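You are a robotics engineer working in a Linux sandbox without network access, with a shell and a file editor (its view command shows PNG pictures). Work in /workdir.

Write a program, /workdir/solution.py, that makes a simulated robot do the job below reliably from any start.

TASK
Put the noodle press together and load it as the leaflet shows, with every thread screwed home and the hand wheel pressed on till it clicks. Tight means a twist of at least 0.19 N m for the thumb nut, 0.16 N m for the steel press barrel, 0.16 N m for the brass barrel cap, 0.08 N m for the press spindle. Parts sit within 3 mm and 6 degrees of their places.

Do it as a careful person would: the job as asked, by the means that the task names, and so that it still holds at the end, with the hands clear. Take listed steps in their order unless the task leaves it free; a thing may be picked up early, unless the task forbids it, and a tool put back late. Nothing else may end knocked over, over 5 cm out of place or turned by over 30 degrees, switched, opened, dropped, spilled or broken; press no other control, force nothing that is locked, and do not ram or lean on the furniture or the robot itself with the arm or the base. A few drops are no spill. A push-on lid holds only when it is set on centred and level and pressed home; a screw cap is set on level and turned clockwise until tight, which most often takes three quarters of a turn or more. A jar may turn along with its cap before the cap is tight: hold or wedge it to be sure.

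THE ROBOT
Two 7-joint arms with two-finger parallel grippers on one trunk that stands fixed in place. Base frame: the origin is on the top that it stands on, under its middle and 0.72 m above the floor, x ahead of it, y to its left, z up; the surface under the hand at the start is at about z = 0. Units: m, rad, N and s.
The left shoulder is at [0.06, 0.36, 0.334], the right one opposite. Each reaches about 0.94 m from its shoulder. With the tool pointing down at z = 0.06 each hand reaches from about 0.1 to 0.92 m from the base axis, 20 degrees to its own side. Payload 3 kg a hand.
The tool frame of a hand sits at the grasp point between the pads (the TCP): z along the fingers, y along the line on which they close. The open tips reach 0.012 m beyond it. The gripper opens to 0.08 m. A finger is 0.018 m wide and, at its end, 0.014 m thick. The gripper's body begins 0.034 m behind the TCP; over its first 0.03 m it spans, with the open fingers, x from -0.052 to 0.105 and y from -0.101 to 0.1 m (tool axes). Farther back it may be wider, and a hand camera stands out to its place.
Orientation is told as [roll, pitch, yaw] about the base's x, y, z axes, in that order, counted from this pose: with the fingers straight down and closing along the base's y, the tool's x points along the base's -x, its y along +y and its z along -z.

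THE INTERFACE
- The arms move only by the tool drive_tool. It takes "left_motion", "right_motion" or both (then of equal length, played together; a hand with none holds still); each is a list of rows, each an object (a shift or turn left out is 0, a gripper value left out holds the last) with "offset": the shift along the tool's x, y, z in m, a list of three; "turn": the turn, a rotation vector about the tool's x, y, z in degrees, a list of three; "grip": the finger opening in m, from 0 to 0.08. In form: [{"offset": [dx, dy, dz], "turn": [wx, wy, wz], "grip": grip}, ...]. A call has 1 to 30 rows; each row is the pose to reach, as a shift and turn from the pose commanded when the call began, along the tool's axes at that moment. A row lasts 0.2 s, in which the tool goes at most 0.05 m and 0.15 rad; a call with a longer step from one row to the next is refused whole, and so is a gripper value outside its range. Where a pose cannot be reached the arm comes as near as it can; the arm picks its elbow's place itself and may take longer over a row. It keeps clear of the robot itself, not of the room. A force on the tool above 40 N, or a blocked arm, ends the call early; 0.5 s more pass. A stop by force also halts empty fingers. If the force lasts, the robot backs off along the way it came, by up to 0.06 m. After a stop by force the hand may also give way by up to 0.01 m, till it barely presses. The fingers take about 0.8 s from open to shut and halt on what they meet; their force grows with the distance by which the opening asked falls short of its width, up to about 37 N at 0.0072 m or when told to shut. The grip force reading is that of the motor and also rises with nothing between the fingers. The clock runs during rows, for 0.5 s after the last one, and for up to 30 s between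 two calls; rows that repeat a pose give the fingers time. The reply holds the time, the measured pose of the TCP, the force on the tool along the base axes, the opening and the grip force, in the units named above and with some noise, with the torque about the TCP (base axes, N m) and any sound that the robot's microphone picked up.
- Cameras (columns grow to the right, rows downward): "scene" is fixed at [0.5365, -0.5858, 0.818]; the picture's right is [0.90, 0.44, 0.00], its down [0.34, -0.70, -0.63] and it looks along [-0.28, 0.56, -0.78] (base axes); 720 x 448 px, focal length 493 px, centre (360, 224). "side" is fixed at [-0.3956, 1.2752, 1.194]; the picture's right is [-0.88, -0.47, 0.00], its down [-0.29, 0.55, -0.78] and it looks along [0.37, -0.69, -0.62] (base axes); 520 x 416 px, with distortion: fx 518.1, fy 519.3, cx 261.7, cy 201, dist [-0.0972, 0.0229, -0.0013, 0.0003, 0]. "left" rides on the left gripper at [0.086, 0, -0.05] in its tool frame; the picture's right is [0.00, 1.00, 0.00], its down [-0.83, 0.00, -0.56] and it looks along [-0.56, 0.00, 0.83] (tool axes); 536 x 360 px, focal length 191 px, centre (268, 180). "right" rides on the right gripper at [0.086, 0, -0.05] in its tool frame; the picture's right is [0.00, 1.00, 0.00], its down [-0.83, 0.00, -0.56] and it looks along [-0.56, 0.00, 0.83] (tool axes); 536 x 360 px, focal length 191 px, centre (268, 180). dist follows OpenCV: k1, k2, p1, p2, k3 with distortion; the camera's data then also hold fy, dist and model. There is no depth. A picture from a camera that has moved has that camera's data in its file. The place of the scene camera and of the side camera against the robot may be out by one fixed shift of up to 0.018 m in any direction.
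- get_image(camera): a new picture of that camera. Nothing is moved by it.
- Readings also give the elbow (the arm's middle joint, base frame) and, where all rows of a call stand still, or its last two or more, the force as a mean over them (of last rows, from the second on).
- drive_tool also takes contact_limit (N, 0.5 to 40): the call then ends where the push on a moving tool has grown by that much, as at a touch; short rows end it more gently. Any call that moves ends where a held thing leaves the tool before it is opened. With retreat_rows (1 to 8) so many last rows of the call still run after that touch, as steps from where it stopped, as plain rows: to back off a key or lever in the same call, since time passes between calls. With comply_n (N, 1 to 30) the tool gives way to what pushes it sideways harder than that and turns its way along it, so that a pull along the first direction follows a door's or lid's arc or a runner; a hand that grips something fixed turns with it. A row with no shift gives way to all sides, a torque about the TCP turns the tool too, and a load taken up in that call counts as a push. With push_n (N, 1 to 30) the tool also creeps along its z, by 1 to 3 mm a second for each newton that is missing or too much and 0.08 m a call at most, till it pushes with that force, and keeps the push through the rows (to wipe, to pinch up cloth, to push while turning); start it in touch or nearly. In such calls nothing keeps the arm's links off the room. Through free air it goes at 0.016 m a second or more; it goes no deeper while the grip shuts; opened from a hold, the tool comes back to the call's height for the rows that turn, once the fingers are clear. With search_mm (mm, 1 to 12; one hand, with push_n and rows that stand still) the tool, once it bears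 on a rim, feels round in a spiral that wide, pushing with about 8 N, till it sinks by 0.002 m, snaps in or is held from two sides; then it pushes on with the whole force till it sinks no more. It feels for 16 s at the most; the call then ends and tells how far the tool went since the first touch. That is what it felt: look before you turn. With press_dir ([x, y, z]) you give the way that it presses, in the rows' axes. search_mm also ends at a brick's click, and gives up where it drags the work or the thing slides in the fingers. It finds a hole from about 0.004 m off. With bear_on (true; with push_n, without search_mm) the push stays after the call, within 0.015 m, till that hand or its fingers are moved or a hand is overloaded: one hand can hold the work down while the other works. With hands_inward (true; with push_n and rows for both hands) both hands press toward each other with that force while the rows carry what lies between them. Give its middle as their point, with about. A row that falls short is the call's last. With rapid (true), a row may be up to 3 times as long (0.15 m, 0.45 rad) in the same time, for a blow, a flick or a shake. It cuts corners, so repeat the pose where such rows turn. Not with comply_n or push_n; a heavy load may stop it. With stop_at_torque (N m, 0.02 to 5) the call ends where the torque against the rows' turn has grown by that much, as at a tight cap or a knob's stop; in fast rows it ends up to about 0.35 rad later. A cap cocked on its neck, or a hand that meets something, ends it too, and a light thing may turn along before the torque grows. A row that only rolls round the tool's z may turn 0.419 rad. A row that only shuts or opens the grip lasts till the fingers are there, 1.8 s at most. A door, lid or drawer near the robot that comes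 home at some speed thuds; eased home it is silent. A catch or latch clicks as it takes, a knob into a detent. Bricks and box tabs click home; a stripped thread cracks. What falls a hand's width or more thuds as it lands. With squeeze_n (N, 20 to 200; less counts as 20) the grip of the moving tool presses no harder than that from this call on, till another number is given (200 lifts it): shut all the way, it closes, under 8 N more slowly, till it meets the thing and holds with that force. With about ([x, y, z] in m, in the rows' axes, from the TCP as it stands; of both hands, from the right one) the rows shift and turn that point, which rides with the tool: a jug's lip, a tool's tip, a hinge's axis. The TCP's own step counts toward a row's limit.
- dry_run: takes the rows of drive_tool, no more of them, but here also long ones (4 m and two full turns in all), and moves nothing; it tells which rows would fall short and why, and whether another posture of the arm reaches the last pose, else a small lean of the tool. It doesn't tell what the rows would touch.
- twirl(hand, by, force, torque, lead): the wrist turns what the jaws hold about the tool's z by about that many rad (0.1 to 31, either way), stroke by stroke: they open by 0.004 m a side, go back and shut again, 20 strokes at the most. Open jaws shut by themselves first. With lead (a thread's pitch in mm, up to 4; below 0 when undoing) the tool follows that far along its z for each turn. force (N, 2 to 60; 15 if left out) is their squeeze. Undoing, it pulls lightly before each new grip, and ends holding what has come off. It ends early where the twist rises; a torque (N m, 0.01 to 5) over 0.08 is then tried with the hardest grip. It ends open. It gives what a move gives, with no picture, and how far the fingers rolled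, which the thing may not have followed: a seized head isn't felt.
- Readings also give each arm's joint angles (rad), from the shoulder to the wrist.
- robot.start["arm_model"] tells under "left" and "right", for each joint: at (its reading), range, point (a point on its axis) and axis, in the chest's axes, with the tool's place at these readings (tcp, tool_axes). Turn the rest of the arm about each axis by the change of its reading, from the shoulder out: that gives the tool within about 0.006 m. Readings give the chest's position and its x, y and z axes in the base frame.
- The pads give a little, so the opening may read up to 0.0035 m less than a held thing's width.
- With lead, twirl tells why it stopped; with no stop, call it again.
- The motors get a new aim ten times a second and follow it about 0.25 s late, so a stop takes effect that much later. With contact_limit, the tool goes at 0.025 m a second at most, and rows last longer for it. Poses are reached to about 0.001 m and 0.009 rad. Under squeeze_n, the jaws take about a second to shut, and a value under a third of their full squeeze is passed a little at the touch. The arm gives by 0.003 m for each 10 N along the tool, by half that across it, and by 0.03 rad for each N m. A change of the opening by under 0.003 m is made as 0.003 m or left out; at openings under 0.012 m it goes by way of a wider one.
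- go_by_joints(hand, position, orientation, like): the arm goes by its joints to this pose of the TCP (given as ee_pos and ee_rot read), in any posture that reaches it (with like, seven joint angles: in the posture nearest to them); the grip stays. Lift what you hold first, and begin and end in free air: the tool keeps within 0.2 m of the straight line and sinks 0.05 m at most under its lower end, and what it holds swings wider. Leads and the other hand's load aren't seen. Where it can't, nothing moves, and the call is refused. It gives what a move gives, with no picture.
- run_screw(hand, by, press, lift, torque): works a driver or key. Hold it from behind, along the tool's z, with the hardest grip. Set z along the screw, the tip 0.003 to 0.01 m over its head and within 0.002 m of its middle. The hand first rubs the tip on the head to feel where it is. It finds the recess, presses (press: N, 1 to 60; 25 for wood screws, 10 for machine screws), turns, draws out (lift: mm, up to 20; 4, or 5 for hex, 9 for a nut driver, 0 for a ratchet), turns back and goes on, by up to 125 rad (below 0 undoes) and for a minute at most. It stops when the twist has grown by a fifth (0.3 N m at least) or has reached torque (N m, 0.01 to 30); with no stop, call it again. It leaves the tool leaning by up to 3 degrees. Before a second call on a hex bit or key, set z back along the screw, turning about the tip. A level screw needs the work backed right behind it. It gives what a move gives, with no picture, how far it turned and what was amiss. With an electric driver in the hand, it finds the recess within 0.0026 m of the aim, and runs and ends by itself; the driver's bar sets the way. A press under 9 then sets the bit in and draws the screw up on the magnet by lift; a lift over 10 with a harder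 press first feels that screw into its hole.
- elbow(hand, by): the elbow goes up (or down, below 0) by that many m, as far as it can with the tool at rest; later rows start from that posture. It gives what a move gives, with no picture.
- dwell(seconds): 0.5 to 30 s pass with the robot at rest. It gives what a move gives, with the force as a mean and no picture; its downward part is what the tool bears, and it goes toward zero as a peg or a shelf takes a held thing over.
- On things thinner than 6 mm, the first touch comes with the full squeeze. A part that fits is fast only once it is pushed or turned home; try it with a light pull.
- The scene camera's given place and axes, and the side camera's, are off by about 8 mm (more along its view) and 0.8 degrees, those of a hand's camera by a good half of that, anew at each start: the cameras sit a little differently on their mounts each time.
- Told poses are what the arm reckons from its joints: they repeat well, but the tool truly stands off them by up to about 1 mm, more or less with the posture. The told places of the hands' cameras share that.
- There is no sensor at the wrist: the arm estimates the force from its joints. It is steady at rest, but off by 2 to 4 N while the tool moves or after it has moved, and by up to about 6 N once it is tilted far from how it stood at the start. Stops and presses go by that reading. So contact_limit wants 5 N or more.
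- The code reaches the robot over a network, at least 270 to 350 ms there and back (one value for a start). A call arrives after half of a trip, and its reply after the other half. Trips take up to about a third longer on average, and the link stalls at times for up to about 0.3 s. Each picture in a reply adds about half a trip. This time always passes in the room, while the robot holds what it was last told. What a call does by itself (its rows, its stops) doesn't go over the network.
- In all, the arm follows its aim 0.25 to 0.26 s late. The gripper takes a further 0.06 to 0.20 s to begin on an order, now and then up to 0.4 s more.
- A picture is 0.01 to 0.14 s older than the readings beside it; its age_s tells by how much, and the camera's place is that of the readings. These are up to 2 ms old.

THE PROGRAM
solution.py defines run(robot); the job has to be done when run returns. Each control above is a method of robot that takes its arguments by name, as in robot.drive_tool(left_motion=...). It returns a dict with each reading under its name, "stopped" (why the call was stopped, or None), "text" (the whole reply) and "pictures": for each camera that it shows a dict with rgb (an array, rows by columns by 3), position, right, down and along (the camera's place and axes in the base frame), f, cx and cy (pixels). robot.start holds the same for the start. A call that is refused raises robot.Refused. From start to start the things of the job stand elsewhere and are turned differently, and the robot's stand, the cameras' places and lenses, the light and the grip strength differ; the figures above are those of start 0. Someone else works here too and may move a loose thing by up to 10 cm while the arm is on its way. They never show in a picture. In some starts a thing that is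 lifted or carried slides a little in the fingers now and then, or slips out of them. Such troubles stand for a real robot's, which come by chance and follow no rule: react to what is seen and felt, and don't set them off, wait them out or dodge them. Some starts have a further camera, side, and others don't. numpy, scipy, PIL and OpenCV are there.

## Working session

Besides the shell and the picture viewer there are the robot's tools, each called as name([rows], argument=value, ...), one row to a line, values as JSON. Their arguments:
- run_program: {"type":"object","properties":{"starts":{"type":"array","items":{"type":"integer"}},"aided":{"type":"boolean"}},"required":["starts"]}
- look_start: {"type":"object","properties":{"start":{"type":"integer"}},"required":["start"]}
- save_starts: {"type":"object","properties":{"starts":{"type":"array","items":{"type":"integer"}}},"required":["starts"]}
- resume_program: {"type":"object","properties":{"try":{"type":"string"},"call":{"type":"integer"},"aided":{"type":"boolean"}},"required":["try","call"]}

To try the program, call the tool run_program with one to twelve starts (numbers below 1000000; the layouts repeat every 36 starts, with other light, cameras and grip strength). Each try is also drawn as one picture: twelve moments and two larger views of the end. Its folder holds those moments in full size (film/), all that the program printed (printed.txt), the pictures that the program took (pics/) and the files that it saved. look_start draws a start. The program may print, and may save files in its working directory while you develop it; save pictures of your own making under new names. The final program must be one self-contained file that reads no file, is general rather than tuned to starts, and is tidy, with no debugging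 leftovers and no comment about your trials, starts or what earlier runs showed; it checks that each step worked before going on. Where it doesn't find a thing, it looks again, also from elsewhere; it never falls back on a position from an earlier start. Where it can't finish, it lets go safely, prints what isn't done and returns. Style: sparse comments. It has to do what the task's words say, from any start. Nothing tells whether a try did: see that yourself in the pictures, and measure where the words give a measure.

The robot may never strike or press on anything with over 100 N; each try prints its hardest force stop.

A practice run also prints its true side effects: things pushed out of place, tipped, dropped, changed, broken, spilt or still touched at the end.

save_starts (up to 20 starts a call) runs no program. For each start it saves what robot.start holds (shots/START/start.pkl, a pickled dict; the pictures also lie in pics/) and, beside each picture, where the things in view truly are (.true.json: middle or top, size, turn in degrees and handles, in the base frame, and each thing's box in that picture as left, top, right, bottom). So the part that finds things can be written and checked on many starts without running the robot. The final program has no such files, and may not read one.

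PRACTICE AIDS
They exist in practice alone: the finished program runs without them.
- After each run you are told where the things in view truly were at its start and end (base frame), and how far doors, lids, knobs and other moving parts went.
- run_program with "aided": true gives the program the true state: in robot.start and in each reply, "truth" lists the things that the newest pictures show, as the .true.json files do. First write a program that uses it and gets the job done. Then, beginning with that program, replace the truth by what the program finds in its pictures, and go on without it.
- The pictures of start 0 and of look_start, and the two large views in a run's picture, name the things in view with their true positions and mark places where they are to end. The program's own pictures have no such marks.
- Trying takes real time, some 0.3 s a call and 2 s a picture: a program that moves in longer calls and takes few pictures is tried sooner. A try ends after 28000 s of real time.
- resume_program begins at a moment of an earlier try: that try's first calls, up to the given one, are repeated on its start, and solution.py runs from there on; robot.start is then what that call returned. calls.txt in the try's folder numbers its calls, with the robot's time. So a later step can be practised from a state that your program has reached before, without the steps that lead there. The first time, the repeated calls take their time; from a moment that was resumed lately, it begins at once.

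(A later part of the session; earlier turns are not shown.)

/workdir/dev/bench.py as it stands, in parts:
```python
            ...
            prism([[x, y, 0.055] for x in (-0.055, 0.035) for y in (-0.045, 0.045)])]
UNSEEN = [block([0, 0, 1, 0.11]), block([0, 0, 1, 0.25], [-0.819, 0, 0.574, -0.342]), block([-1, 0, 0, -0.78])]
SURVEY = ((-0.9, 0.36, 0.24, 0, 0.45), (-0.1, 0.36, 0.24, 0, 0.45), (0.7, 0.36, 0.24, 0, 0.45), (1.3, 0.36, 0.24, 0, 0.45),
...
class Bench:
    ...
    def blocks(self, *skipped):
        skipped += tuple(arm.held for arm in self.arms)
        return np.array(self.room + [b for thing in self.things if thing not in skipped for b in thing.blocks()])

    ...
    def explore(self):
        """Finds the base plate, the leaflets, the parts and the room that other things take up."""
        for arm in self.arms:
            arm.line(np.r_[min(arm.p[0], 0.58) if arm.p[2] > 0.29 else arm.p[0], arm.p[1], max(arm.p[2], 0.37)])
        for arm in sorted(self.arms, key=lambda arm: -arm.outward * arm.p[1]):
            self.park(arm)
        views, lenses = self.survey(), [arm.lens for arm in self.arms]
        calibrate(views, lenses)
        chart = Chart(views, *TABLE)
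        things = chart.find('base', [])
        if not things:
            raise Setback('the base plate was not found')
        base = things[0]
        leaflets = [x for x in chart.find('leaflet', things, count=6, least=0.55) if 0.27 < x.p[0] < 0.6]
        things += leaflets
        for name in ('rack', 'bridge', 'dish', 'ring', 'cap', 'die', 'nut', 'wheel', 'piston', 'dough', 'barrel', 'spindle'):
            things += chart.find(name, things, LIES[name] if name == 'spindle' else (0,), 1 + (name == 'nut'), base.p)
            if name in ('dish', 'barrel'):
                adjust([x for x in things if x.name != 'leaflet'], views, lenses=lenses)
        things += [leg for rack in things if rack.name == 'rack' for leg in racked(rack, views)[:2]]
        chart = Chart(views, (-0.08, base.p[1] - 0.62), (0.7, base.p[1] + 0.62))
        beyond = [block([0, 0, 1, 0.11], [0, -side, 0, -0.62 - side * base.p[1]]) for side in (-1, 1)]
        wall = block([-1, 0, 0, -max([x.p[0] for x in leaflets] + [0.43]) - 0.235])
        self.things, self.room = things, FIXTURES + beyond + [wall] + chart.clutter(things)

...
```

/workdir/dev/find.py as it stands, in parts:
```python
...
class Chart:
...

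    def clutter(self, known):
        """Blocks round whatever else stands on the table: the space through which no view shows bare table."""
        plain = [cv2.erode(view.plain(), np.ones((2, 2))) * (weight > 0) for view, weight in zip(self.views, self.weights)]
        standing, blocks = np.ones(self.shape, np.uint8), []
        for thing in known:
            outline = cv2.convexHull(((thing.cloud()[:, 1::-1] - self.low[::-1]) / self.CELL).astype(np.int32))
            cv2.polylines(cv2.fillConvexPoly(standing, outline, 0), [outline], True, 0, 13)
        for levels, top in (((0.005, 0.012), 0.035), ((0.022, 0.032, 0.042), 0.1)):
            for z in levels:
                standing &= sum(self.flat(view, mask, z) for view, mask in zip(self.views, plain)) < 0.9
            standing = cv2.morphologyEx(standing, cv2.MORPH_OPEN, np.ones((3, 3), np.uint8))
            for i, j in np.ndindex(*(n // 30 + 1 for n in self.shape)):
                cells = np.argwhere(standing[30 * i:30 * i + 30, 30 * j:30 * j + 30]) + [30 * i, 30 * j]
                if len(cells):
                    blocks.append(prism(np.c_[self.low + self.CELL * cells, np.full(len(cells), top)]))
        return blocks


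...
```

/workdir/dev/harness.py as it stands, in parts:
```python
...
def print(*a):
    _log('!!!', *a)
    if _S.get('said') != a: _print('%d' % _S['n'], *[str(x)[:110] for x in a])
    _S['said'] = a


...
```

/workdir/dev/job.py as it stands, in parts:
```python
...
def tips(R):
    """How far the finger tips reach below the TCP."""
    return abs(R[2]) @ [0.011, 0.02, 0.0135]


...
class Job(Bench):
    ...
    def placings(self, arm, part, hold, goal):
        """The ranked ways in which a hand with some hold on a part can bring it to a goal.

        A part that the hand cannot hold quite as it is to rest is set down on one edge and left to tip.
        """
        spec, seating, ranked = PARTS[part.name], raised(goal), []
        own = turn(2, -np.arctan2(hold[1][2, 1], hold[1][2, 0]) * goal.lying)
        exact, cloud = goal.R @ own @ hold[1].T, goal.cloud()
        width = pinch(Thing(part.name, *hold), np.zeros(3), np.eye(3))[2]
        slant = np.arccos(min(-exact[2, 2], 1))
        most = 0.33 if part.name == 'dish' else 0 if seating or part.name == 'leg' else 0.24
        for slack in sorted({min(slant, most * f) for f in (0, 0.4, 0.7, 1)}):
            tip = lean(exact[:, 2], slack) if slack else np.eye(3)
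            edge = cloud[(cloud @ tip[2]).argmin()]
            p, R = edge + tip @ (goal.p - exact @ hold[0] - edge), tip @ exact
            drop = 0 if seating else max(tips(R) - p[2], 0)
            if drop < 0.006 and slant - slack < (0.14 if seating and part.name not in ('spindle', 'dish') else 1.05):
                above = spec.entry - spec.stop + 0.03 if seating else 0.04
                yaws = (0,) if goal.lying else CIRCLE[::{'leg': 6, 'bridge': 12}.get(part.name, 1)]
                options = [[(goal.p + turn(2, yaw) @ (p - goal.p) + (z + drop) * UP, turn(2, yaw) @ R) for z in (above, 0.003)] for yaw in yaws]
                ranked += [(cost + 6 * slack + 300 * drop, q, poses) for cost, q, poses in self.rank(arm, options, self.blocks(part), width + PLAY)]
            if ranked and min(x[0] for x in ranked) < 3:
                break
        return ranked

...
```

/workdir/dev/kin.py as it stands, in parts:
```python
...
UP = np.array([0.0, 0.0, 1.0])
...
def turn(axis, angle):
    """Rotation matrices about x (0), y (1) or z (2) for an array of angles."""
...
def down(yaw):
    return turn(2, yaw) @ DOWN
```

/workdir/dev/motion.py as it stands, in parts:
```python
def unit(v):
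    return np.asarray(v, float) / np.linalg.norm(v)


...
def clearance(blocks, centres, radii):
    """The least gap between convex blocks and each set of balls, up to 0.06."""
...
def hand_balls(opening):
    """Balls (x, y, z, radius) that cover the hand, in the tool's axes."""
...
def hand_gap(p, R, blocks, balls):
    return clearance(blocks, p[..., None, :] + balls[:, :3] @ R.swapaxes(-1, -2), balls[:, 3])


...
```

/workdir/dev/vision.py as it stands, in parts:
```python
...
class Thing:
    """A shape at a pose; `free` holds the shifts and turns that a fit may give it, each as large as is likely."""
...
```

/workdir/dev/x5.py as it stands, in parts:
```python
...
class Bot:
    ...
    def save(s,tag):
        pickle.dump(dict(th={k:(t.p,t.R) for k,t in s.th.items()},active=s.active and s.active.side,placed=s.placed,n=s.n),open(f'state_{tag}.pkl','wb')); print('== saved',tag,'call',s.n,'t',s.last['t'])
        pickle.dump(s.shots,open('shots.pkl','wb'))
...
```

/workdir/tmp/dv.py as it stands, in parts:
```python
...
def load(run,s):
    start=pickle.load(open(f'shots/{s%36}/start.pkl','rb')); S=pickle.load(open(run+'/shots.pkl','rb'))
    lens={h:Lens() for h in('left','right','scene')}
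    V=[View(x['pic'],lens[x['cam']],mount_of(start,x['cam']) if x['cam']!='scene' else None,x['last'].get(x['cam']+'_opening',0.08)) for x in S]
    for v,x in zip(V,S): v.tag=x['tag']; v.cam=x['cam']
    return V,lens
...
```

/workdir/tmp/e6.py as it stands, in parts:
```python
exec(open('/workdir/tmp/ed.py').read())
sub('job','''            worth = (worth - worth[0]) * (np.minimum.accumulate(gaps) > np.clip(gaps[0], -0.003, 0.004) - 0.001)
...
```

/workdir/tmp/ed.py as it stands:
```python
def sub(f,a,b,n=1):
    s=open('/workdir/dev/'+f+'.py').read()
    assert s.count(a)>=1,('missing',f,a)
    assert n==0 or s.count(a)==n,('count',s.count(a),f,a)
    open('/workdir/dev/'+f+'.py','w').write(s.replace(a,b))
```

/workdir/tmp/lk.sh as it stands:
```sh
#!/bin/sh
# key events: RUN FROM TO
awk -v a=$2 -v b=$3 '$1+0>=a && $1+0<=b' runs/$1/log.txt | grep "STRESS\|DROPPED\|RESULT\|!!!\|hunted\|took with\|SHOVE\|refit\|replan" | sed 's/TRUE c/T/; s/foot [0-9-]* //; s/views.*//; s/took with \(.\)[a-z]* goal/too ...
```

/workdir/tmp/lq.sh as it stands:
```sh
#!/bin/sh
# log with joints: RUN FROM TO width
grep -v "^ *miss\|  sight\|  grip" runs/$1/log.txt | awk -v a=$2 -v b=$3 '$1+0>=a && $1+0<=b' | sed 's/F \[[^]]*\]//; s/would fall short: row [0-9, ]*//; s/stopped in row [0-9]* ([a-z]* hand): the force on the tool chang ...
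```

```bash
cd /workdir && cat > tmp/z1.py <<'E'
import os,sys,time,pickle; os.chdir('/workdir')
for f in ('kin','motion','vision','shapes','find','bench','job'): exec(open(f'dev/{f}.py').read())
np.set_printoptions(precision=3,suppress=True,linewidth=200)
part=Thing('barrel',[.4954,-.1429,.0313],turn(2,np.radians(75.3+180))@turn(1,np.radians(98)))
print(part.middle,part.axis)
cloud=part.cloud()
for way in (np.radians(-165),np.radians(15),np.radians(150)):
  R=down(np.radians(-165))@turn(1,0.85); shift=turn(2,way)[:,0]*0.05
  starts = np.r_[part.middle[:2], max(cloud[:, 2].min(), 0) + tips(R) + 0.002] - np.outer(np.arange(60) * 0.003, unit(shift))
  print(hand_gap(starts, R, part.blocks(), hand_balls(0))[::3])
print(part.blocks())
E
python3 tmp/z1.py
```

```text
[ 0.487 -0.174  0.027] [-0.251 -0.958 -0.139]
[-0.034 -0.035 -0.034 -0.032 -0.029 -0.029 -0.034 -0.039 -0.04  -0.036 -0.035 -0.035 -0.03  -0.023 -0.015 -0.007 -0.003 -0.003 -0.003 -0.003]
[-0.034 -0.034 -0.029 -0.022 -0.014 -0.006  0.002  0.011  0.02   0.028  0.037  0.037  0.037  0.037  0.042  0.051  0.059  0.06   0.06   0.06 ]
[-0.034 -0.036 -0.035 -0.039 -0.03  -0.029 -0.029 -0.029 -0.029 -0.029 -0.027 -0.025 -0.025 -0.025 -0.022 -0.013 -0.005 -0.003 -0.003 -0.003]
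[array([[ 0.254,  0.967,  0.   , -0.008],
       [-0.505,  0.863,  0.   , -0.353],
       [-0.967,  0.254,  0.   , -0.486],
       [-0.863, -0.505,  0.   , -0.295],
       [-0.254, -0.967,  0.   ,  0.079],
       [ 0.505, -0.863,  0.   ,  0.434],
       [ 0.967, -0.254,  0.   ,  0.544],
       [ 0.863,  0.505,  0.   ,  0.376],
       [ 0.   ,  0.   ,  1.   ,  0.06 ],
       [ 0.254,  0.967,  0.   , -0.008]])]
```

```bash
cd /workdir && tmp/lq.sh 029_start48 875 889 200 | cut -c1-170; echo; tmp/lk.sh 029_start49 100 830 130
```

```text
 875 1664.0 seek [('barrel p[ 479.4 -313.1   31.3] yaw -111.7 tilt 98.0 TRUE c[ ', '1.03')]
 875 1664.0 hunted barrel p[ 479.4 -313.1   31.3] yaw -111.7 tilt 98.0 TRUE c[ 491. -285.   27.] foot -14 yaw 179.0 tilt 98
 875 1664.0 TAKE barrel p[ 479.4 -313.1   31.3] yaw -111.7 tilt 98.0 TRUE c[ 491. -285.   27.] foot -14 yaw 179.0 tilt 98 {}
 877 1664.0    travel l [ 490.  -284.1  187.6] [ -0.  -0. -30.]  open 80.0 0N q[ 0.8  0.9  0.4  1.1 -0.3  1.2  0.6]  
 878 1678.4    travel l [ 499.  -287.6  121.4] [  25.   27. -145.]  open 80.0 0N q[ 0.8  0.9  0.3  1.4 -1.2  0.7 -0.8]  
 879 1683.4    travel l [ 491.6 -284.7  157. ] [  0.  49. 158.]  open 80.0 0N q[ 0.8  0.8  0.2  1.6 -1.5  0.5 -1.3]  
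 880 1686.1    travel l [ 491.1 -285.1   76.4] [  0.  49. 159.]  open 80.0 0N q[ 0.9  0.9  0.2  1.5 -1.7  0.5 -1.1]  
 882 1689.1 refit 1.23 barrel p[ 479.  -313.2   31.3] yaw -112.0 tilt 98.0 TRUE c[ 491. -285.   27.] foot -14 yaw 179.0 tilt 98 
 884 1690.8    take l [ 490.2 -285.4   52.1] [  0.  49. 158.]  open 75.0 0N q
 885 1692.0    take l [ 491.3 -284.8   27. ] [  0.  49. 158.]  open 75.0 0N q{'contact_limit': 9} 
 888 1697.4    take l [ 491.  -284.4   76.6] [  0.  49. 158.]  open 75.2 0N q
 888 1698.8 !!! barrel the fingers did not close on it
 888 1698.8 HUNT barrel p[ 479.  -313.2   31.3] yaw -112.0 tilt 98.0 TRUE c[ 490. -281.   26.] foot -12 yaw -170.0 tilt 98

121  === STRESS barrel cpu 44
125  !!! barrel the left arm was held up on its way
136  refit 1.20 barrel p[ 281. -398.1 0.2] yaw 0.0 tilt 0.0 T[ 279. -398. 32.] yaw -109.0 tilt 0
142  took l -> barrel p[316.6 0.5 90.6] yaw 90.4 tilt 0.0 hold [-0. 0. 52.2]
150  DROPPED barrel p[ 402.5 -345.2 0. ] yaw 0.0 tilt 0.2 T[ 400. -278. 27.] yaw -11.0 tilt 98
175  hunted barrel p[ 402.2 -309.1 31.3] yaw -90.1 tilt 98.0 T[ 400. -278. 27.] yaw -11.0 tilt 98
185  refit 1.37 barrel p[ 399.8 -309.2 31.3] yaw -90.2 tilt 98.1 T[ 400. -278. 27.] yaw -11.0 tilt 98
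191  took r -> barrel p[ 320. -279.5 0. ] yaw 0.0 tilt 0.0 hold [39.4 0. 33.8]
206  refit 1.30 barrel p[ 314.8 -280.9 -0.3] yaw -165.0 tilt 0.0 T[ 315. -281. 32.] yaw 160.0 tilt 0
219  refit 1.18 barrel p[ 316.8 -280. 0.2] yaw -165.0 tilt 0.0 T[ 315. -281. 32.] yaw 160.0 tilt 0
225  took l -> barrel p[316.6 0.5 90.6] yaw 90.4 tilt 0.0 hold [-0. 0. 52.3]
239  refit 1.08 barrel p[ 400.5 -299.3 -0.1] yaw -165.0 tilt 0.0 T[ 398. -300. 32.] yaw 161.0 tilt 0
239  === RESULT barrel(1)
239  === STRESS nut cpu 64
249  refit 1.11 nut p[144. 245.2 -0.2] yaw 0.0 tilt 0.0 T[142. 245. 8.] yaw 127.0 tilt 0
255  took l -> nut p[ 220. -139.5 0. ] yaw 0.0 tilt 0.0 hold [-14.7 -0. 12.3]
260  DROPPED nut p[ 201.6 -126.4 0. ] yaw -0.0 tilt 0.0 T[ 178. -101. 8.] yaw -63.0 tilt 180
291  hunted nut p[ 180.1 -101. 15. ] yaw 180.0 tilt 180.0 T[ 178. -101. 8.] yaw -63.0 tilt 180
291  !!! nut no hand could take it where it lay
320  hunted nut p[ 180.2 -100.9 15. ] yaw 180.0 tilt 180.0 T[ 178. -101. 8.] yaw -63.0 tilt 180
320  !!! nut no hand could take it where it lay
349  hunted nut p[ 180.2 -100.9 15. ] yaw 180.0 tilt 180.0 T[ 178. -101. 8.] yaw -63.0 tilt 180
349  !!! nut no hand could take it where it lay
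378  hunted nut p[ 180.2 -100.8 15. ] yaw 180.0 tilt 180.0 T[ 178. -101. 8.] yaw -63.0 tilt 180
378  !!! nut no hand could take it where it lay
378  === RESULT nut FAILED(4)
378  === STRESS piston cpu 211
391  refit 1.11 piston p[297.1 162.2 -0.1] yaw 0.0 tilt 0.0 T[297. 162. 11.] yaw 146.0 tilt 0
397  took r -> piston p[316.6 0.5 138. ] yaw 90.4 tilt 0.0 hold [-0.2 -0. 26.1]
405  DROPPED piston p[270.5 135.1 0. ] yaw 0.0 tilt 0.1 T[251. 122. 11.] yaw -9.0 tilt 0
432  hunted piston p[250.4 122.1 0. ] yaw 0.0 tilt 0.0 T[251. 122. 11.] yaw -9.0 tilt 0
439  refit 1.01 piston p[250.3 122. -0.3] yaw 0.0 tilt 0.0 T[251. 122. 11.] yaw -9.0 tilt 0
445  took r -> piston p[316.6 0.5 138. ] yaw 90.4 tilt 0.0 hold [ 0. 0. 26.1]
459  refit 1.05 piston p[300.1 161. 0. ] yaw 15.0 tilt 0.0 T[300. 161. 11.] yaw 6.0 tilt 0
459  === RESULT piston(0)
459  === STRESS leg cpu 231
468  refit 1.14 leg p[389.5 216.8 4.7] yaw 90.9 tilt 0.0 T[390. 217. 48.] yaw -90.0 tilt 0
474  took r -> leg p[317.2 -67.5 10. ] yaw 90.4 tilt 0.0 hold [ 0.4 0. 57.3]
481  DROPPED leg p[ 182.6 -217. 0. ] yaw 90.8 tilt 0.1 T[ 191. -193. 7.] yaw 72.0 tilt 90
501  hunted leg p[ 177.4 -234.1 7. ] yaw 71.7 tilt 90.0 T[ 191. -193. 7.] yaw 72.0 tilt 90
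508  refit 1.17 leg p[ 177.1 -233.6 6.5] yaw -108.6 tilt 90.2 T[ 191. -193. 7.] yaw 72.0 tilt 90
514  took r -> leg p[ 240. -239.5 0. ] yaw 0.0 tilt 0.0 hold [35.3 -0. 46.1]
527  refit 1.33 leg p[ 241.1 -238.1 -0. ] yaw 179.9 tilt 0.0 T[ 241. -238. 43.] yaw -1.0 tilt 0
540  refit 1.11 leg p[ 242.6 -237.2 -0.3] yaw 179.5 tilt 0.0 T[ 241. -238. 43.] yaw -1.0 tilt 0
546  took l -> leg p[317.2 -67.5 10. ] yaw 90.4 tilt 0.0 hold [-0.6 0. 57.4]
560  refit 1.19 leg p[ 220.4 -180.6 -0.1] yaw 179.4 tilt 0.0 T[ 219. -181. 43.] yaw 0.0 tilt 0
560  === RESULT leg(0)
560  === STRESS wheel cpu 245
566  refit 0.89 wheel p[ 123.3 -233.7 0. ] yaw 0.0 tilt 0.0 T[ 122. -234. 9.] yaw -58.0 tilt 0
572  took l -> wheel p[ 300. -259.5 0. ] yaw 0.0 tilt 0.0 hold [ 6.6 0. 16.3]
582  DROPPED wheel p[ 282.5 -307.3 0. ] yaw -0.0 tilt 0.1 T[ 321. -264. 9.] yaw -126.0 tilt 180
623  hunted wheel p[ 323.9 -263.6 17. ] yaw 180.0 tilt 180.0 T[ 321. -264. 9.] yaw -126.0 tilt 180
628  refit 0.51 wheel p[ 322.1 -263.9 17. ] yaw 180.0 tilt 180.0 T[ 321. -264. 9.] yaw -126.0 tilt 180
628  refit 0.51 wheel p[ 322.1 -263.9 17. ] yaw 180.0 tilt 180.0 T[ 321. -264. 9.] yaw -126.0 tilt 180
634  took l -> wheel p[234. 234.5 26.3] yaw 45.0 tilt 90.0 hold [ 0. -0. 0.5]
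650  refit 0.52 wheel p[239.6 229.3 26.9] yaw 43.7 tilt 89.6 T[244. 234. 27.] yaw 134.0 tilt 90
663  refit 0.21 wheel p[237.3 228.1 26.9] yaw -136.9 tilt 90.7 T[244. 234. 27.] yaw 134.0 tilt 90
663  !!! wheel it was not where it had been
697  hunted wheel p[248.6 238.6 26.3] yaw -136.1 tilt 90.0 T[244. 234. 27.] yaw 134.0 tilt 90
707  refit 0.56 wheel p[248.3 238.3 26.9] yaw -136.1 tilt 89.4 T[244. 234. 27.] yaw 134.0 tilt 90
713  took r -> wheel p[120. 120.5 0. ] yaw 0.0 tilt 0.0 hold [-16.1 0. 6.6]
729  refit 0.53 wheel p[118.2 121.4 -0.2] yaw 180.0 tilt 0.0 T[119. 122. 9.] yaw 54.0 tilt 180
739  refit 0.42 wheel p[118.3 121.8 1.3] yaw 180.0 tilt 0.0 T[119. 122. 9.] yaw 54.0 tilt 180
739  refit 0.42 wheel p[118.3 121.8 1.3] yaw 180.0 tilt 0.0 T[119. 122. 9.] yaw 54.0 tilt 180
739  !!! wheel it was not where it had been
774  hunted wheel p[118.7 122.1 17. ] yaw 180.0 tilt 180.0 T[119. 122. 9.] yaw 54.0 tilt 180
781  refit 0.64 wheel p[118.7 121.6 15.8] yaw 180.0 tilt 180.0 T[119. 122. 9.] yaw 54.0 tilt 180
781  refit 0.64 wheel p[118.7 121.6 15.8] yaw 180.0 tilt 180.0 T[119. 122. 9.] yaw 54.0 tilt 180
787  took r -> wheel p[246. 246.5 26.3] yaw -135.0 tilt 90.0 hold [-1.1 -0. 1.1]
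802  refit 0.54 wheel p[242.1 249. 26.3] yaw 43.9 tilt 90.3 T[238. 245. 27.] yaw -45.0 tilt 90
812  !!! wheel the left arm was held up on its way
821  !!! wheel the left arm was held up on its way
821  === RESULT wheel FAILED(4)
821  === STRESS dough cpu 374
830  refit 1.00 dough p[ 309.5 -164.8 0.3] yaw 0.0 tilt 0.0 T[ 307. -165. 17.] yaw 78.0 tilt 0
```

```bash
cd /workdir && tmp/lq.sh 029_start49 119 136 210; echo; tmp/lq.sh 029_start49 802 821 210; echo; tmp/lq.sh 029_start51 636 646 210
```

```text
 119  197.9    roll l [314.1   0.4  74.7] [   0.    0. -105.]  open 80.0 0N q
 121  201.6 tuned left [ -0.7  -1.4  -0.5  -7.5   0.1 -11.9] base p[316.6   0.5   0. ] yaw 90.4 tilt 0.0
 121  201.6 === STRESS barrel cpu 44
 121  201.6 TAKE barrel p[ 279.4 -398.3    0. ] yaw 0.0 tilt 0.0 TRUE c[ 279. -398.   32.] foot 0 yaw -109.0 tilt 0 {}
 123  201.6    travel l [ 277.2 -397.6  214.2] [  0.  -0. -45.]  open 80.0 0N q[ 1.2  1.   0.2  0.9 -0.2  1.3  0.6]  
 124  207.1    travel l [ 267.4 -396.3  205.5] [  1.   1. -46.]  open 80.0 0N q[ 1.1  1.   0.4  0.9 -0.4  1.3  0.6]  stopped in row 2 (right hand): the arm was blocked (upper arm on the other arm)
 125  209.2    travel l [ 277.  -397.7  212.8] [  0.  -0. -45.]  open 80.0 0N q[ 1.1  1.   0.4  0.9 -0.4  1.3  0.6]  
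 125  210.4 !!! barrel the left arm was held up on its way
 125  210.4 TAKE barrel p[ 279.4 -398.3    0. ] yaw 0.0 tilt 0.0 TRUE c[ 279. -398.   32.] foot 0 yaw -109.0 tilt 0 {}
 126  210.4   dry left hand (row 3: the arm would meet the other arm; short by 0.003 m and 0.052 rad; another posture of the arm reaches the last pose)
 128  210.4    travel l [308.7 -27.3 325.4] [ -0.  -0. -28.]  open 80.0 0N q[ 0.6 -0.3  0.4  2.4  0.1  1.   0.4]  
 129  214.5    travel l [349.8  -0.3 327.3] [ -0.   0. -37.]  open 80.0 0N q[ 0.6 -0.3  0.3  2.4  0.1  1.   0.2]  
 130  215.9    travel l [ 279.3 -398.2  211.4] [  0.   0. -75.]  open 80.0 0N q[ 1.1  1.   0.4  0.8 -0.4  1.3  0.1]  
 131  219.3    travel l [ 278.3 -397.9  102. ] [  0.   0. -75.]  open 80.0 0N q[ 0.9  1.3  1.   0.9 -1.   1.3  0.3] {'contact_limit': 15} 
 132  225.6    roll l [ 278.7 -398.2  102.4] [   0.    0. -167.]  open 80.0 0N q
 134  227.7    roll l [ 278.9 -398.3  101.9] [ -0.  -0. -75.]  open 80.0 0N q
 136  231.4 refit 1.20 barrel p[ 281.  -398.1    0.2] yaw 0.0 tilt 0.0 TRUE c[ 279. -398.   32.] foot 0 yaw -109.0 tilt 0 

 802 1591.2 refit 0.54 wheel p[242.1 249.   26.3] yaw 43.9 tilt 90.3 TRUE c[238. 245.  27.] foot -11 yaw -45.0 tilt 90 
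 802 1591.2 TAKE wheel p[242.1 249.   26.3] yaw 43.9 tilt 90.3 TRUE c[238. 245.  27.] foot -11 yaw -45.0 tilt 90 {}
 804 1591.2    travel r [254.7 255.2 189.2] [  -0.  -31. -135.]  open 80.0 0N q[ 0.7  0.9  0.7  1.2 -0.3  1.6 -2.5]  
 805 1596.2    travel r [330.3  14.6 327.4] [  -0.    0. -154.]  open 80.0 0N q[ 0.2 -0.3  0.7  2.4  0.3  1.  -2.8]  
 806 1598.8    travel r [ 519.1 -414.5  329.1] [ 0.  1. 82.]  open 80.0 0N q[-0.5 -0.3  0.4  2.4  0.1  1.  -1.6]  
 807 1603.8    travel r [ 365.6 -706.1  327. ] [ 0. -0. -3.]  open 80.0 0N q[-1.  -0.3  0.1  2.4  0.   1.  -0.8]  
 808 1607.6    travel r [ 356.5 -697.3  294.8] [-1.  0. -3.]  open 80.0 0N q[-1.  -0.3  0.1  2.5  0.   0.9 -0.8]  
 810 1608.8    travel l [275.1 259.  112.7] [  -0.   49. -107.]  open 79.7 0N q[ 0.2 -0.1  0.7  2.9 -0.8  1.  -0.3]  
 811 1614.7    travel l [240.  241.  103.5] [  -0.   55. -128.]  open 79.7 0N q[ 0.7 -0.1  0.4  3.  -1.   1.  -0.2]  stopped in row 5 (left hand): the arm was blocked (arm near the robot's body)
 812 1617.1    travel l [245.  243.5 104.4] [  -1.   54. -125.]  open 79.7 0N q[ 0.7 -0.1  0.4  3.  -0.9  1.  -0.2]  
 812 1618.3 !!! wheel the left arm was held up on its way
 812 1618.3 TAKE wheel p[242.1 249.   26.3] yaw 43.9 tilt 90.3 TRUE c[238. 245.  27.] foot -11 yaw -45.0 tilt 90 {}
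 813 1618.3   dry left hand (row 5: the arm would meet the robot's body; short by 0.008 m and 0.035 rad; another posture of the arm reaches the last pose)
 814 1618.3   dry left hand (row 26: the arm would meet the robot's body; short by 0.005 m and 0.035 rad; another posture of the arm reaches the last pose)
 820 1618.3    travel l [238.7 240.3 103.1] [  -0.   55. -128.]  open 79.7 0N q[ 0.7 -0.1  0.4  3.  -1.   1.  -0.2]  stopped in row 3 (left hand): the arm was blocked (arm near the robot's body)
 821 1623.9    travel l [245.1 244.  104.8] [  -0.   54. -125.]  open 79.7 0N q[ 0.7 -0.1  0.4  3.  -0.9  1.  -0.2]  
 821 1625.1 !!! wheel the left arm was held up on its way
 821 1625.1 === RESULT wheel FAILED(4)
 821 1625.1 === STRESS dough cpu 374
 821 1625.1 TAKE dough p[ 310.1 -164.9    0. ] yaw 0.0 tilt 0.0 TRUE c[ 307. -165.   17.] foot 0 yaw 78.0 tilt 0 {}

 637 1188.7    take l [ 313.2 -442.5   97.2] [   0.  -23. -105.]  open 44.7 32N q
 638 1190.4 feel 1.18 moved [ 0. -0.  0.] [ 0.  0. -0.] barrel p[ 314.7 -442.2   46. ] yaw 0.0 tilt 0.4 TRUE c[ 314. -442.   78.] foot 46 yaw 135.0 tilt 0 view 134
 638 1190.4 took with left goal barrel p[480.  240.1   0. ] yaw 0.0 tilt 0.0 TRUE c[ 314. -442.   78.] hold [19.8 -0.  47.4]
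 640 1190.4    travel l [ 313.7 -442.6  177.1] [   0.  -23. -105.]  open 44.7 32N q[ 0.9  1.1  0.6  1.  -0.4  0.8 -0.5]  
 641 1194.8    travel l [459.  273.5 292.9] [ -1.  63. -30.]  open 44.7 32N q[ 0.2  0.3  0.2  1.8 -0.2  2.1 -0.2]  
 642 1199.9    travel l [460.7 273.3 113.2] [  1.  63. -30.]  open 44.7 32N q[ 0.2  0.6  0.1  1.9 -0.2  1.7 -0.1]  stopped in row 10 (left hand): the arm was blocked (hand on something outside)
 643 1202.6    travel l [460.9 272.8 138.1] [  1.  63. -30.]  open 44.7 32N q[ 0.2  0.6  0.1  1.9 -0.2  1.8 -0.1]  
 643 1204.0 !!! barrel the left arm was held up on its way
 643 1204.0 DELIVER left
 645 1204.0    travel l [460.5 272.8 218.5] [  1.  63. -30.]  open 44.7 32N q[ 0.2  0.4  0.1  1.9 -0.2  1.9 -0.1]  
 646 1205.9    travel l [471.1 247.3 175.9] [ -29.  -19. -143.]  open 44.7 31N q[-0.1  0.2  0.4  2.2 -0.1  1.3 -2.2]  
```

```bash
cd /workdir && python3 - <<'E'
exec(open('/workdir/tmp/ed.py').read())
sub('job', """                starts = np.r_[part.middle[:2], max(cloud[:, 2].min(), 0) + tips(R) + 0.002] - np.outer(np.arange(60) * 0.003, unit(shift))
                p = starts[np.argmax(hand_gap(starts, R, part.blocks(), hand_balls(0)) > 0.004)]
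                options.append([(p + 0.05 * UP, R), (p, R), (p + shift / 2, R), (p + shift, R)])
""", """                starts = np.r_[part.middle[:2], max(cloud[:, 2].min(), 0) + tips(R) + 0.002] - np.outer(np.arange(40) * 0.003, unit(shift))
                for p in starts[hand_gap(starts, R, part.blocks(), hand_balls(0)) > 0.004][:1]:
                    options.append([(p + 0.05 * UP, R), (p, R), (p + shift / 2, R), (p + shift, R)])
""")
sub('job', """        most = 0.33 if part.name == 'dish' else 0 if seating or part.name == 'leg' else 0.24
""", """        most = 0.33 if part.name == 'dish' else 0 if seating or part.name == 'leg' else 0.08 if goal.lying and part.name == 'cap' else 0.24
""")
E
tmp/lq.sh 029_start53 425 475 200 | grep -v "travel\|roll\|sight" ; tmp/lk.sh 029_start53 400 560 140
```

```text
 437  743.8 refit 1.08 dough p[364.1 -13.   16.9] yaw 50.1 tilt 89.5 TRUE c[376.   0.  17.] foot -7 yaw 141.0 tilt 90 
 439  746.1    take r [376.    0.1  43.3] [ -0.  18. 140.]  open 45.1 0N q
 440  747.3    take r [375.    0.9  24.8] [  0.  17. 140.]  open 45.1 0N q{'contact_limit': 9} CONTACT
 441  749.5    take r [375.2   0.9  24.6] [  0.  17. 140.]  open 45.1 0N q{'contact_limit': 9} CONTACT
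 442  750.9    take r [375.6   0.6  64.9] [  0.  17. 140.]  open 45.1 0N q
 442  752.1 !!! dough the fingers met something on their way down
 442  752.1 HUNT dough p[364.1 -13.   16.9] yaw 50.1 tilt 89.5 TRUE c[376.   0.  17.] foot -7 yaw 141.0 tilt 90
 458  774.7 seek [('dough p[365.1 -13.4  16.8] yaw 51.4 tilt 90.0 TRUE c[376.   ', '1.09')]
 465  787.2 seek [('dough p[364.6 -13.3  16.8] yaw 51.0 tilt 90.0 TRUE c[376.   ', '1.21')]
 465  787.2 hunted dough p[364.6 -13.3  16.8] yaw 51.0 tilt 90.0 TRUE c[376.   0.  17.] foot -7 yaw 141.0 tilt 90
 465  787.2 TAKE dough p[364.6 -13.3  16.8] yaw 51.0 tilt 90.0 TRUE c[376.   0.  17.] foot -7 yaw 141.0 tilt 90 {}
 472  805.9 refit 1.11 dough p[364.3 -13.3  17.1] yaw 52.3 tilt 89.8 TRUE c[376.   0.  17.] foot -7 yaw 141.0 tilt 90 
 474  808.0    take r [375.6   0.4  43.4] [  0.  17. 141.]  open 45.1 0N q
 475  809.2    take r [375.    0.6  25.1] [ -0.  17. 141.]  open 45.1 0N q{'contact_limit': 9} CONTACT
424  hunted dough p[366.2 -13.5 16.8] yaw 50.9 tilt 90.0 T[376. 0. 17.] yaw 141.0 tilt 90
437  refit 1.08 dough p[364.1 -13. 16.9] yaw 50.1 tilt 89.5 T[376. 0. 17.] yaw 141.0 tilt 90
442  !!! dough the fingers met something on their way down
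465  hunted dough p[364.6 -13.3 16.8] yaw 51.0 tilt 90.0 T[376. 0. 17.] yaw 141.0 tilt 90
472  refit 1.11 dough p[364.3 -13.3 17.1] yaw 52.3 tilt 89.8 T[376. 0. 17.] yaw 141.0 tilt 90
477  !!! dough the fingers met something on their way down
500  hunted dough p[364.6 -13.5 16.8] yaw 51.1 tilt 90.0 T[376. 0. 17.] yaw 141.0 tilt 90
507  refit 1.07 dough p[364.4 -13.4 17. ] yaw 47.1 tilt 90.0 T[376. 0. 17.] yaw 141.0 tilt 90
512  !!! dough the fingers met something on their way down
541  hunted dough p[364.7 -13.5 16.8] yaw 51.2 tilt 90.0 T[376. 0. 17.] yaw 141.0 tilt 90
554  refit 1.29 dough p[366.3 -13.6 17.2] yaw -128.8 tilt 90.8 T[376. 0. 17.] yaw 141.0 tilt 90
559  !!! dough the fingers met something on their way down
559  === RESULT dough FAILED(4)
559  === STRESS nut cpu 168
```

```bash
cd /workdir && export OMP_NUM_THREADS=1 && python3 tmp/q10.py "[('029_start49',291,'nut'),('029_start51',214,'nut')]" 2>&1 | tail -5; tmp/lk.sh 029_start51 150 290 130
```

```text
Traceback (most recent call last):
  File "/workdir/tmp/q10.py", line 13, in <module>
    line=[l for l in open(f'runs/{run}/log.txt') if re.match(r' *%d .*hunted'%n,l)][0]
         ~~~~~~~~~~~~~~~~~~~~~~~~~~~~~~~~~~~~~~~~~~~~~~~~~~~~~~~~~~~~~~~~~~~~~~~~~~^^^
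IndexError: list index out of range
173  hunted nut p[ 124.8 -110.4 15. ] yaw 180.0 tilt 180.0 T[ 124. -111. 8.] yaw 74.0 tilt 180
186  refit 0.01 nut p[ 127.5 -108.3 14.8] yaw 180.0 tilt 180.0 T[ 73. -40. 8.] yaw 80.0 tilt 180
186  refit 0.01 nut p[ 127.5 -108.3 14.8] yaw 180.0 tilt 180.0 T[ 73. -40. 8.] yaw 80.0 tilt 180
186  !!! nut it was not where it had been
219  hunted nut p[ 73. -40.2 15. ] yaw 180.0 tilt 180.0 T[ 73. -40. 8.] yaw 80.0 tilt 180
219  !!! nut no hand could take it where it lay
254  hunted nut p[ 72.9 -40.2 15. ] yaw 180.0 tilt 180.0 T[ 73. -40. 8.] yaw 80.0 tilt 180
254  !!! nut no hand could take it where it lay
287  hunted nut p[ 72.9 -40. 15. ] yaw 180.0 tilt 180.0 T[ 73. -40. 8.] yaw 80.0 tilt 180
287  !!! nut no hand could take it where it lay
287  === RESULT nut FAILED(4)
287  === STRESS cap cpu 154
```

```bash
cd /workdir && export OMP_NUM_THREADS=1 && python3 tmp/q10.py "[('029_start49',291,'nut'),('029_start51',219,'nut'),('029_start48',818,'barrel')]" 2>&1 | tail -5
```

```text
029_start49 291 nut BAD cpu 63 shoved 0 [d take it where it lay] shoved 0 [d take it where it lay] shoved 0 [d take it where it lay] shoved 0 [d take it where it lay]
029_start51 219 nut BAD cpu 69 shoved 0 [d take it where it lay] shoved 0 [d take it where it lay] shoved 0 [d take it where it lay] shoved 0 [d take it where it lay]
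029_start48 818 barrel BAD cpu 19 shoved 0 [d take it where it lay] shoved 0 [d take it where it lay] shoved 0 [d take it where it lay] shoved 0 [d take it where it lay]
```

View /workdir/tmp/a.png

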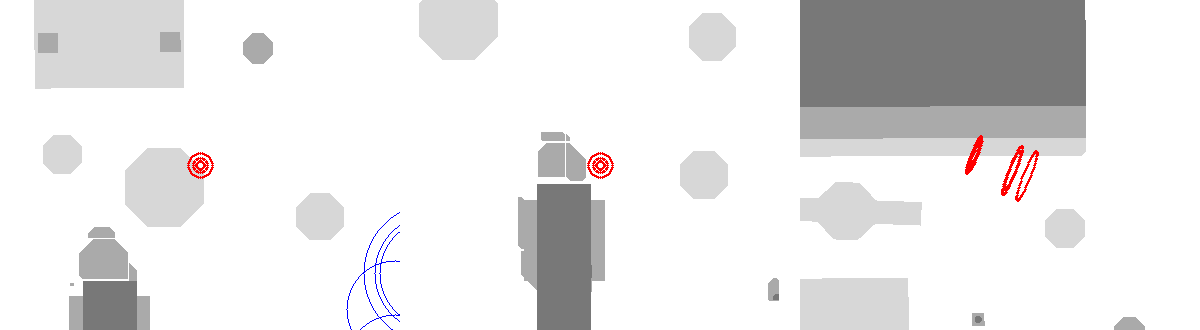

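```bash
cd /workdir && ls runs/029_start51/pics | head -30 | tr '\n' ' '; python3 - <<'E'
from PIL import Image
import glob,os,json
import numpy as np
fs=sorted(glob.glob('/workdir/runs/029_start51/pics/*.png'),key=lambda f:int(os.path.basename(f).split('_')[0]))
out=[]
for f in fs:
    d=json.load(open(f[:-4]+'.json'))
    if 'position' not in d: continue
    p=np.array(d['position']); v=np.array([.075,0,0])-p
    z=v@d['along']; u=d['f']*(v@d['right'])/z+d['cx']; w=d['f']*(v@d['down'])/z+d['cy']
    if z>0 and 60<u<470 and 50<w<250 and 'scene' not in f and 'side' not in f: out.append((np.linalg.norm(v),f,u,w))
out.sort(); ims=[]
for r,f,u,w in out[:3]:
    print(r,f,u,w); ims.append(np.array(Image.open(f).convert('RGB')))
Image.fromarray(np.hstack(ims)).save('/workdir/tmp/a.png')
E
```

```text
000_left.json 000_left.png 000_right.json 000_right.png 000_scene.json 000_scene.png 000_side.json 000_side.png 012_left.json 012_left.png 017_left.json 017_left.png 021_left.json 021_left.png 026_left.json 026_left.png 032_left.json 032_left.png 037_left.json 037_left.png 042_left.json 042_left.png 048_left.json 048_left.png 055_right.json 055_right.png 060_right.json 060_right.png 065_right.json 065_right.png 0.13733175160901429 /workdir/runs/029_start51/pics/813_right.png 410.18269520779813 72.561311908212
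0.1646224164565689 /workdir/runs/029_start51/pics/324_right.png 310.5006442241105 145.7904451779549
0.1646673313077005 /workdir/runs/029_start51/pics/250_right.png 309.74010398566674 145.16520790218317
```

View /workdir/tmp/a.png

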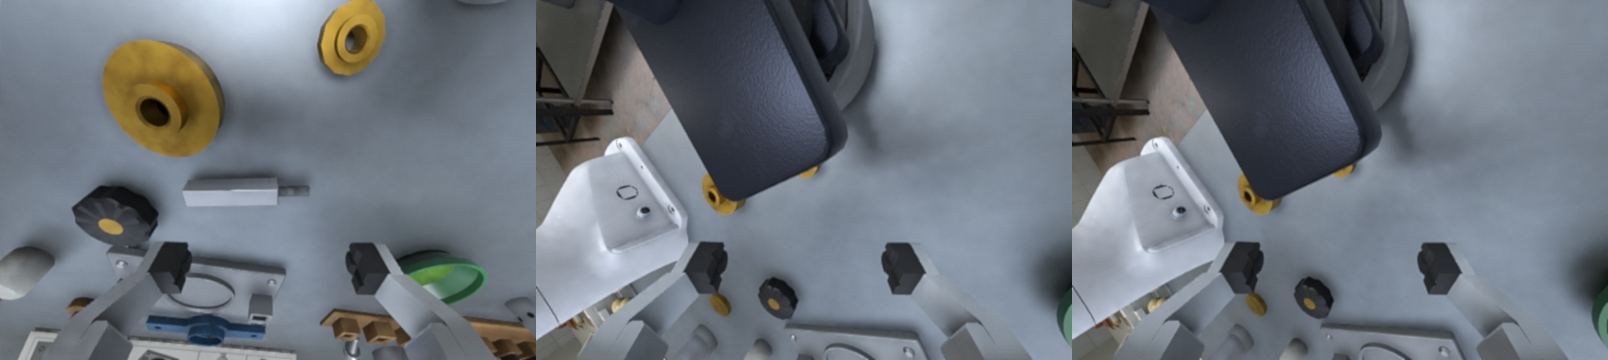

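```bash
cd /workdir && cat > tmp/z2.py <<'E'
import os,sys,time,pickle; os.chdir('/workdir')
for f in ('kin','motion','vision','shapes','find','bench','job'): exec(open(f'dev/{f}.py').read())
from PIL import Image
g=np.array([(x,y,0.02) for x in np.arange(0.26,-0.08,-0.004) for y in np.arange(0.25,-0.25,-0.004)])
ims=[]; tot=0
for s in range(36,72):
    W,room=pickle.load(open(f'tmp/world{s}.pkl','rb'))
    c=clearance(room,g[:,None],0).reshape(85,-1)<0
    t=clearance([b for x in W for b in Thing(*x).blocks()],(g*[1,1,0]+0.003*UP)[:,None],0).reshape(85,-1)<0
    im=np.full(c.shape+(3,),255,np.uint8); im[c]=(90,90,90); im[t]=(255,0,0); im[0]=0; im[:,0]=0
    ims.append(im)
a=np.vstack([np.hstack(ims[i:i+9]) for i in range(0,36,9)])
Image.fromarray(a).save('tmp/a.png')
E
python3 tmp/z2.py
```

```text
(no output)
```

View /workdir/tmp/a.png

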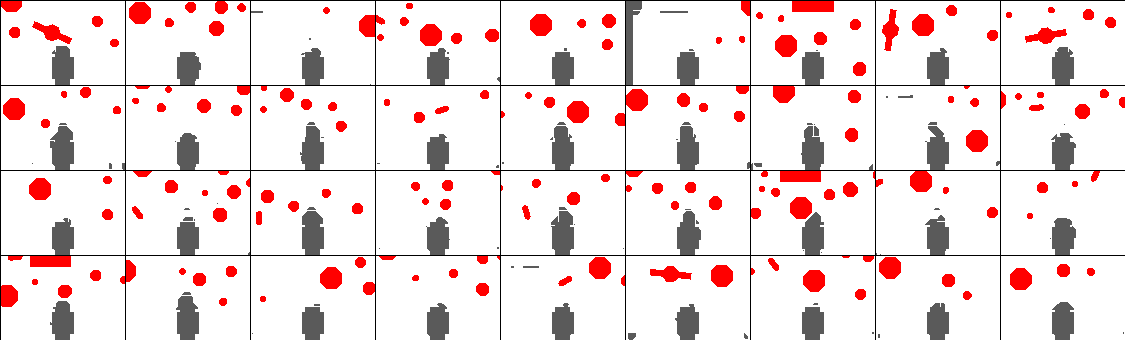

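```bash
cd /workdir && python3 - <<'E'
exec(open('/workdir/tmp/ed.py').read())
sub('find', '''    def clutter(self, known):
        """Blocks round whatever else stands on the table: the space through which no view shows bare table."""''',
'''    def clutter(self, known):
        """Blocks round what stands on the table apart from known clouds: the space through which no view shows bare table."""''')
sub('find', """        for thing in known:
            outline = cv2.convexHull(((thing.cloud()[:, 1::-1]""", """        for cloud in known:
            outline = cv2.convexHull(((cloud[:, 1::-1]""")
sub('bench', "chart.clutter(things)", "chart.clutter([x.cloud() for x in things] + [MAST_SHADE])")
sub('bench', "UNSEEN = [", "MAST_SHADE = np.array([[x, y, 0] for x in (0, 0.11) for y in (-0.04, 0.04)])\nUNSEEN = [")
E
grep -rn "clutter(" tmp/*.py dev/x*.py | head; tmp/lq.sh 029_start50 462 490 200 | cut -c1-200; echo; tmp/lk.sh 029_start50 900 1170 130
```

```text
tmp/u6.py:11:    t1=time.time(); B=C.clutter(known)
 463  855.9    roll l [ 93.8 -80.6  68.6] [ -0.  49. -45.]  open 79.8 0N q
 465  859.5 refit 0.97 nut p[ 92.7 -80.5  14.9] yaw 180.0 tilt 180.0 TRUE c[ 94. -80.   8.] foot 0 yaw 156.0 tilt 178 
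 467  861.7    take l [ 93.4 -79.8  42.5] [ -0.  49. -45.]  open 37.4 0N q
 468  862.9    take l [ 94.1 -79.9  18.3] [  1.  49. -45.]  open 37.4 0N q{'contact_limit': 9} 
 470  866.7    take l [ 93.3 -79.4  63.6] [  1.  48. -45.]  open 25.6 30N q
 471  868.3 feel 0.93 moved [ 0.  0. -0.] [-0.  0.  0.] nut p[ 92.4 -80.2  60. ] yaw 180.0 tilt 179.7 TRUE c[ 94. -79.  53.] foot 45 yaw 156.0 tilt 180 view 99
 471  868.3 took with left goal nut p[ 114.7 -126.1   13.2] yaw 45.0 tilt 90.0 TRUE c[ 94. -79.  53.]  hold [-2.4 -0.   2.6]
 471  868.3 DELIVER left
 473  868.3    travel l [508.9 449.  228. ] [-11.   9. -12.]  open 25.6 31N q[-0.1 -0.  -0.1  2.3  0.1  1.  -0.5]  
 474  874.8    travel l [356.2 698.  292.9] [-0. -0.  3.]  open 25.6 30N q[-0.4 -0.3 -0.4  2.5 -0.1  0.9 -0.7]  
 474  877.4 !!! nut the left arm found no way
 474  877.4 DELIVER left
 476  877.4    travel l [430.3  88.4 157.6] [  -8.  -19. -116.]  open 25.6 30N q[ 0.4  0.1  0.2  2.4  0.5  0.8 -1.9]  
 477  888.0    travel l [127.4 -79.6  81.8] [ -0. -28. 180.]  open 25.6 30N q[ 0.7  0.3  0.6  2.5  0.5  0.6 -2.3]  
 478  891.1    travel l [128.8 -79.7  57.4] [  -0.  -28. -180.]  open 25.6 30N q[ 0.7  0.4  0.5  2.4  0.5  0.6 -2.3]  
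 480  894.0 feel 0.85 moved [-0. -0.  0.] [-0.  0.  0.] nut p[125.4 -80.3  56.8] yaw 76.5 tilt 103.8 TRUE c[119. -79.  55.] foot 36 yaw 57.0 tilt 104 view 100
 481  894.0    deliver l [128.  -80.2  25. ] [   0.  -28. -180.]  open 25.6 30N q
 482  896.2    deliver l [128.2 -80.2  17.5] [ -0. -28. 180.]  open 25.6 30N q{'contact_limit': 6} CONTACT
 484  899.6    inspect l [142.5 -80.   44.3] [ -0. -28. 180.]  open 36.7 0N q
 485  901.0    inspect l [142.1 -80.1  69.3] [  -0.  -28. -180.]  open 80.0 0N q
 486  902.8    roll l [142.1 -80.6  69.1] [-28.   1. -89.]  open 80.0 0N q
 488  904.8    roll l [142.  -80.5  69.1] [ -0. -28. 180.]  open 80.0 0N q
 490  908.8 refit 0.74 nut p[128.2 -88.6  13.8] yaw 179.9 tilt 89.6 TRUE c[122. -88.  14.] foot -5 yaw 91.0 tilt 90 
 490  908.8 TAKE nut p[128.2 -88.6  13.8] yaw 179.9 tilt 89.6 TRUE c[122. -88.  14.] foot -5 yaw 91.0 tilt 90 {}

966  !!! dough the right arm found no way
1062  !!! dough the right arm found no way
1158  !!! dough the right arm found no way
1158  === RESULT dough(4)
1159  === STRESS barrel cpu 276
1168  refit 1.40 barrel p[ 352.3 -211.3 0.6] yaw 0.0 tilt 0.0 T[ 354. -210. 32.] yaw -138.0 tilt 0
```

```bash
cd /workdir && tmp/lq.sh 029_start50 850 1000 230 | grep -v "roll" | cut -c1-230 | head -60
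```

```text
 852 1613.4 refit 1.31 dough p[ 440.2 -259.3   -0. ] yaw 105.0 tilt 0.0 TRUE c[ 441. -259.   17.] foot 0 yaw 123.0 tilt 0 
 852 1613.4 TAKE dough p[ 440.2 -259.3   -0. ] yaw 105.0 tilt 0.0 TRUE c[ 441. -259.   17.] foot 0 yaw 123.0 tilt 0 {}
 854 1613.4    travel r [ 420.7 -303.5   65. ] [19.  3. 50.]  open 80.0 0N q[ 0.3  0.2 -0.2  2.6  0.4  0.6 -1.1]  
 855 1620.2    travel r [ 440.4 -259.8   83.3] [ -0.   0. 120.]  open 80.0 0N q[ 0.3  0.1 -0.1  2.7  0.   0.3 -1.9]  
 860 1629.5 refit 1.03 dough p[ 440.  -258.8    0.1] yaw 105.0 tilt 0.0 TRUE c[ 441. -259.   17.] foot 0 yaw 123.0 tilt 0 
 862 1631.7    take r [ 439.7 -260.1   58.8] [  0.   0. 120.]  open 44.9 0N q
 863 1633.0    take r [ 440.2 -259.3   34.6] [ -0.  -0. 120.]  open 44.9 0N q{'contact_limit': 9} 
 867 1639.3    take r [ 439.6 -258.8   79.6] [ -0.  -0. 120.]  open 32.3 1N q
 868 1641.0 feel 0.88 moved [ 0.  0. -0.] [-0. -0.  0.] dough p[ 439.  -257.2   43.7] yaw 105.0 tilt 0.0 TRUE c[ 440. -259.   62.] foot 45 yaw 123.0 tilt 0 view 169
 868 1641.0 took with right goal dough p[313.9  -0.8 131. ] yaw 90.3 tilt 0.0 TRUE c[ 440. -259.   62.] hold [ 0.2 -0.  34.6]
 868 1641.0 DELIVER right
 869 1641.0   dry right hand (row 18: joint 4 at its end (1 is at the shoulder); short by 0.034 m and 0.0 rad; another posture of the arm reaches the last pose)
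 870 1641.0   dry right hand (row 30: the arm would meet the robot's body; short by 0.02 m and 0.0 rad; another posture of the arm reaches the last pose)
 918 1641.0    travel r [ 354.8 -698.4  293.2] [ 0. -0. -3.]  open 32.3 1N q[-0.2 -0.3 -0.6  2.4 -0.2  1.  -0.6]  
 919 1673.4   dry right hand (row 30: joint 4 at its end (1 is at the shoulder); short by 0.032 m and 0.0 rad; another posture of the arm reaches the last pose)
 920 1673.4   dry right hand (row 30: the arm would meet the robot's body; short by 0.012 m and 0.0 rad; another posture of the arm reaches the last pose)
 966 1673.4 !!! dough the right arm found no way
 966 1673.4 DELIVER right
 967 1673.4   dry right hand (row 30: joint 4 at its end (1 is at the shoulder); short by 0.032 m and 0.0 rad; another posture of the arm reaches the last pose)
 968 1673.4   dry right hand (row 30: the arm would meet the robot's body; short by 0.012 m and 0.0 rad; another posture of the arm reaches the last pose)
```

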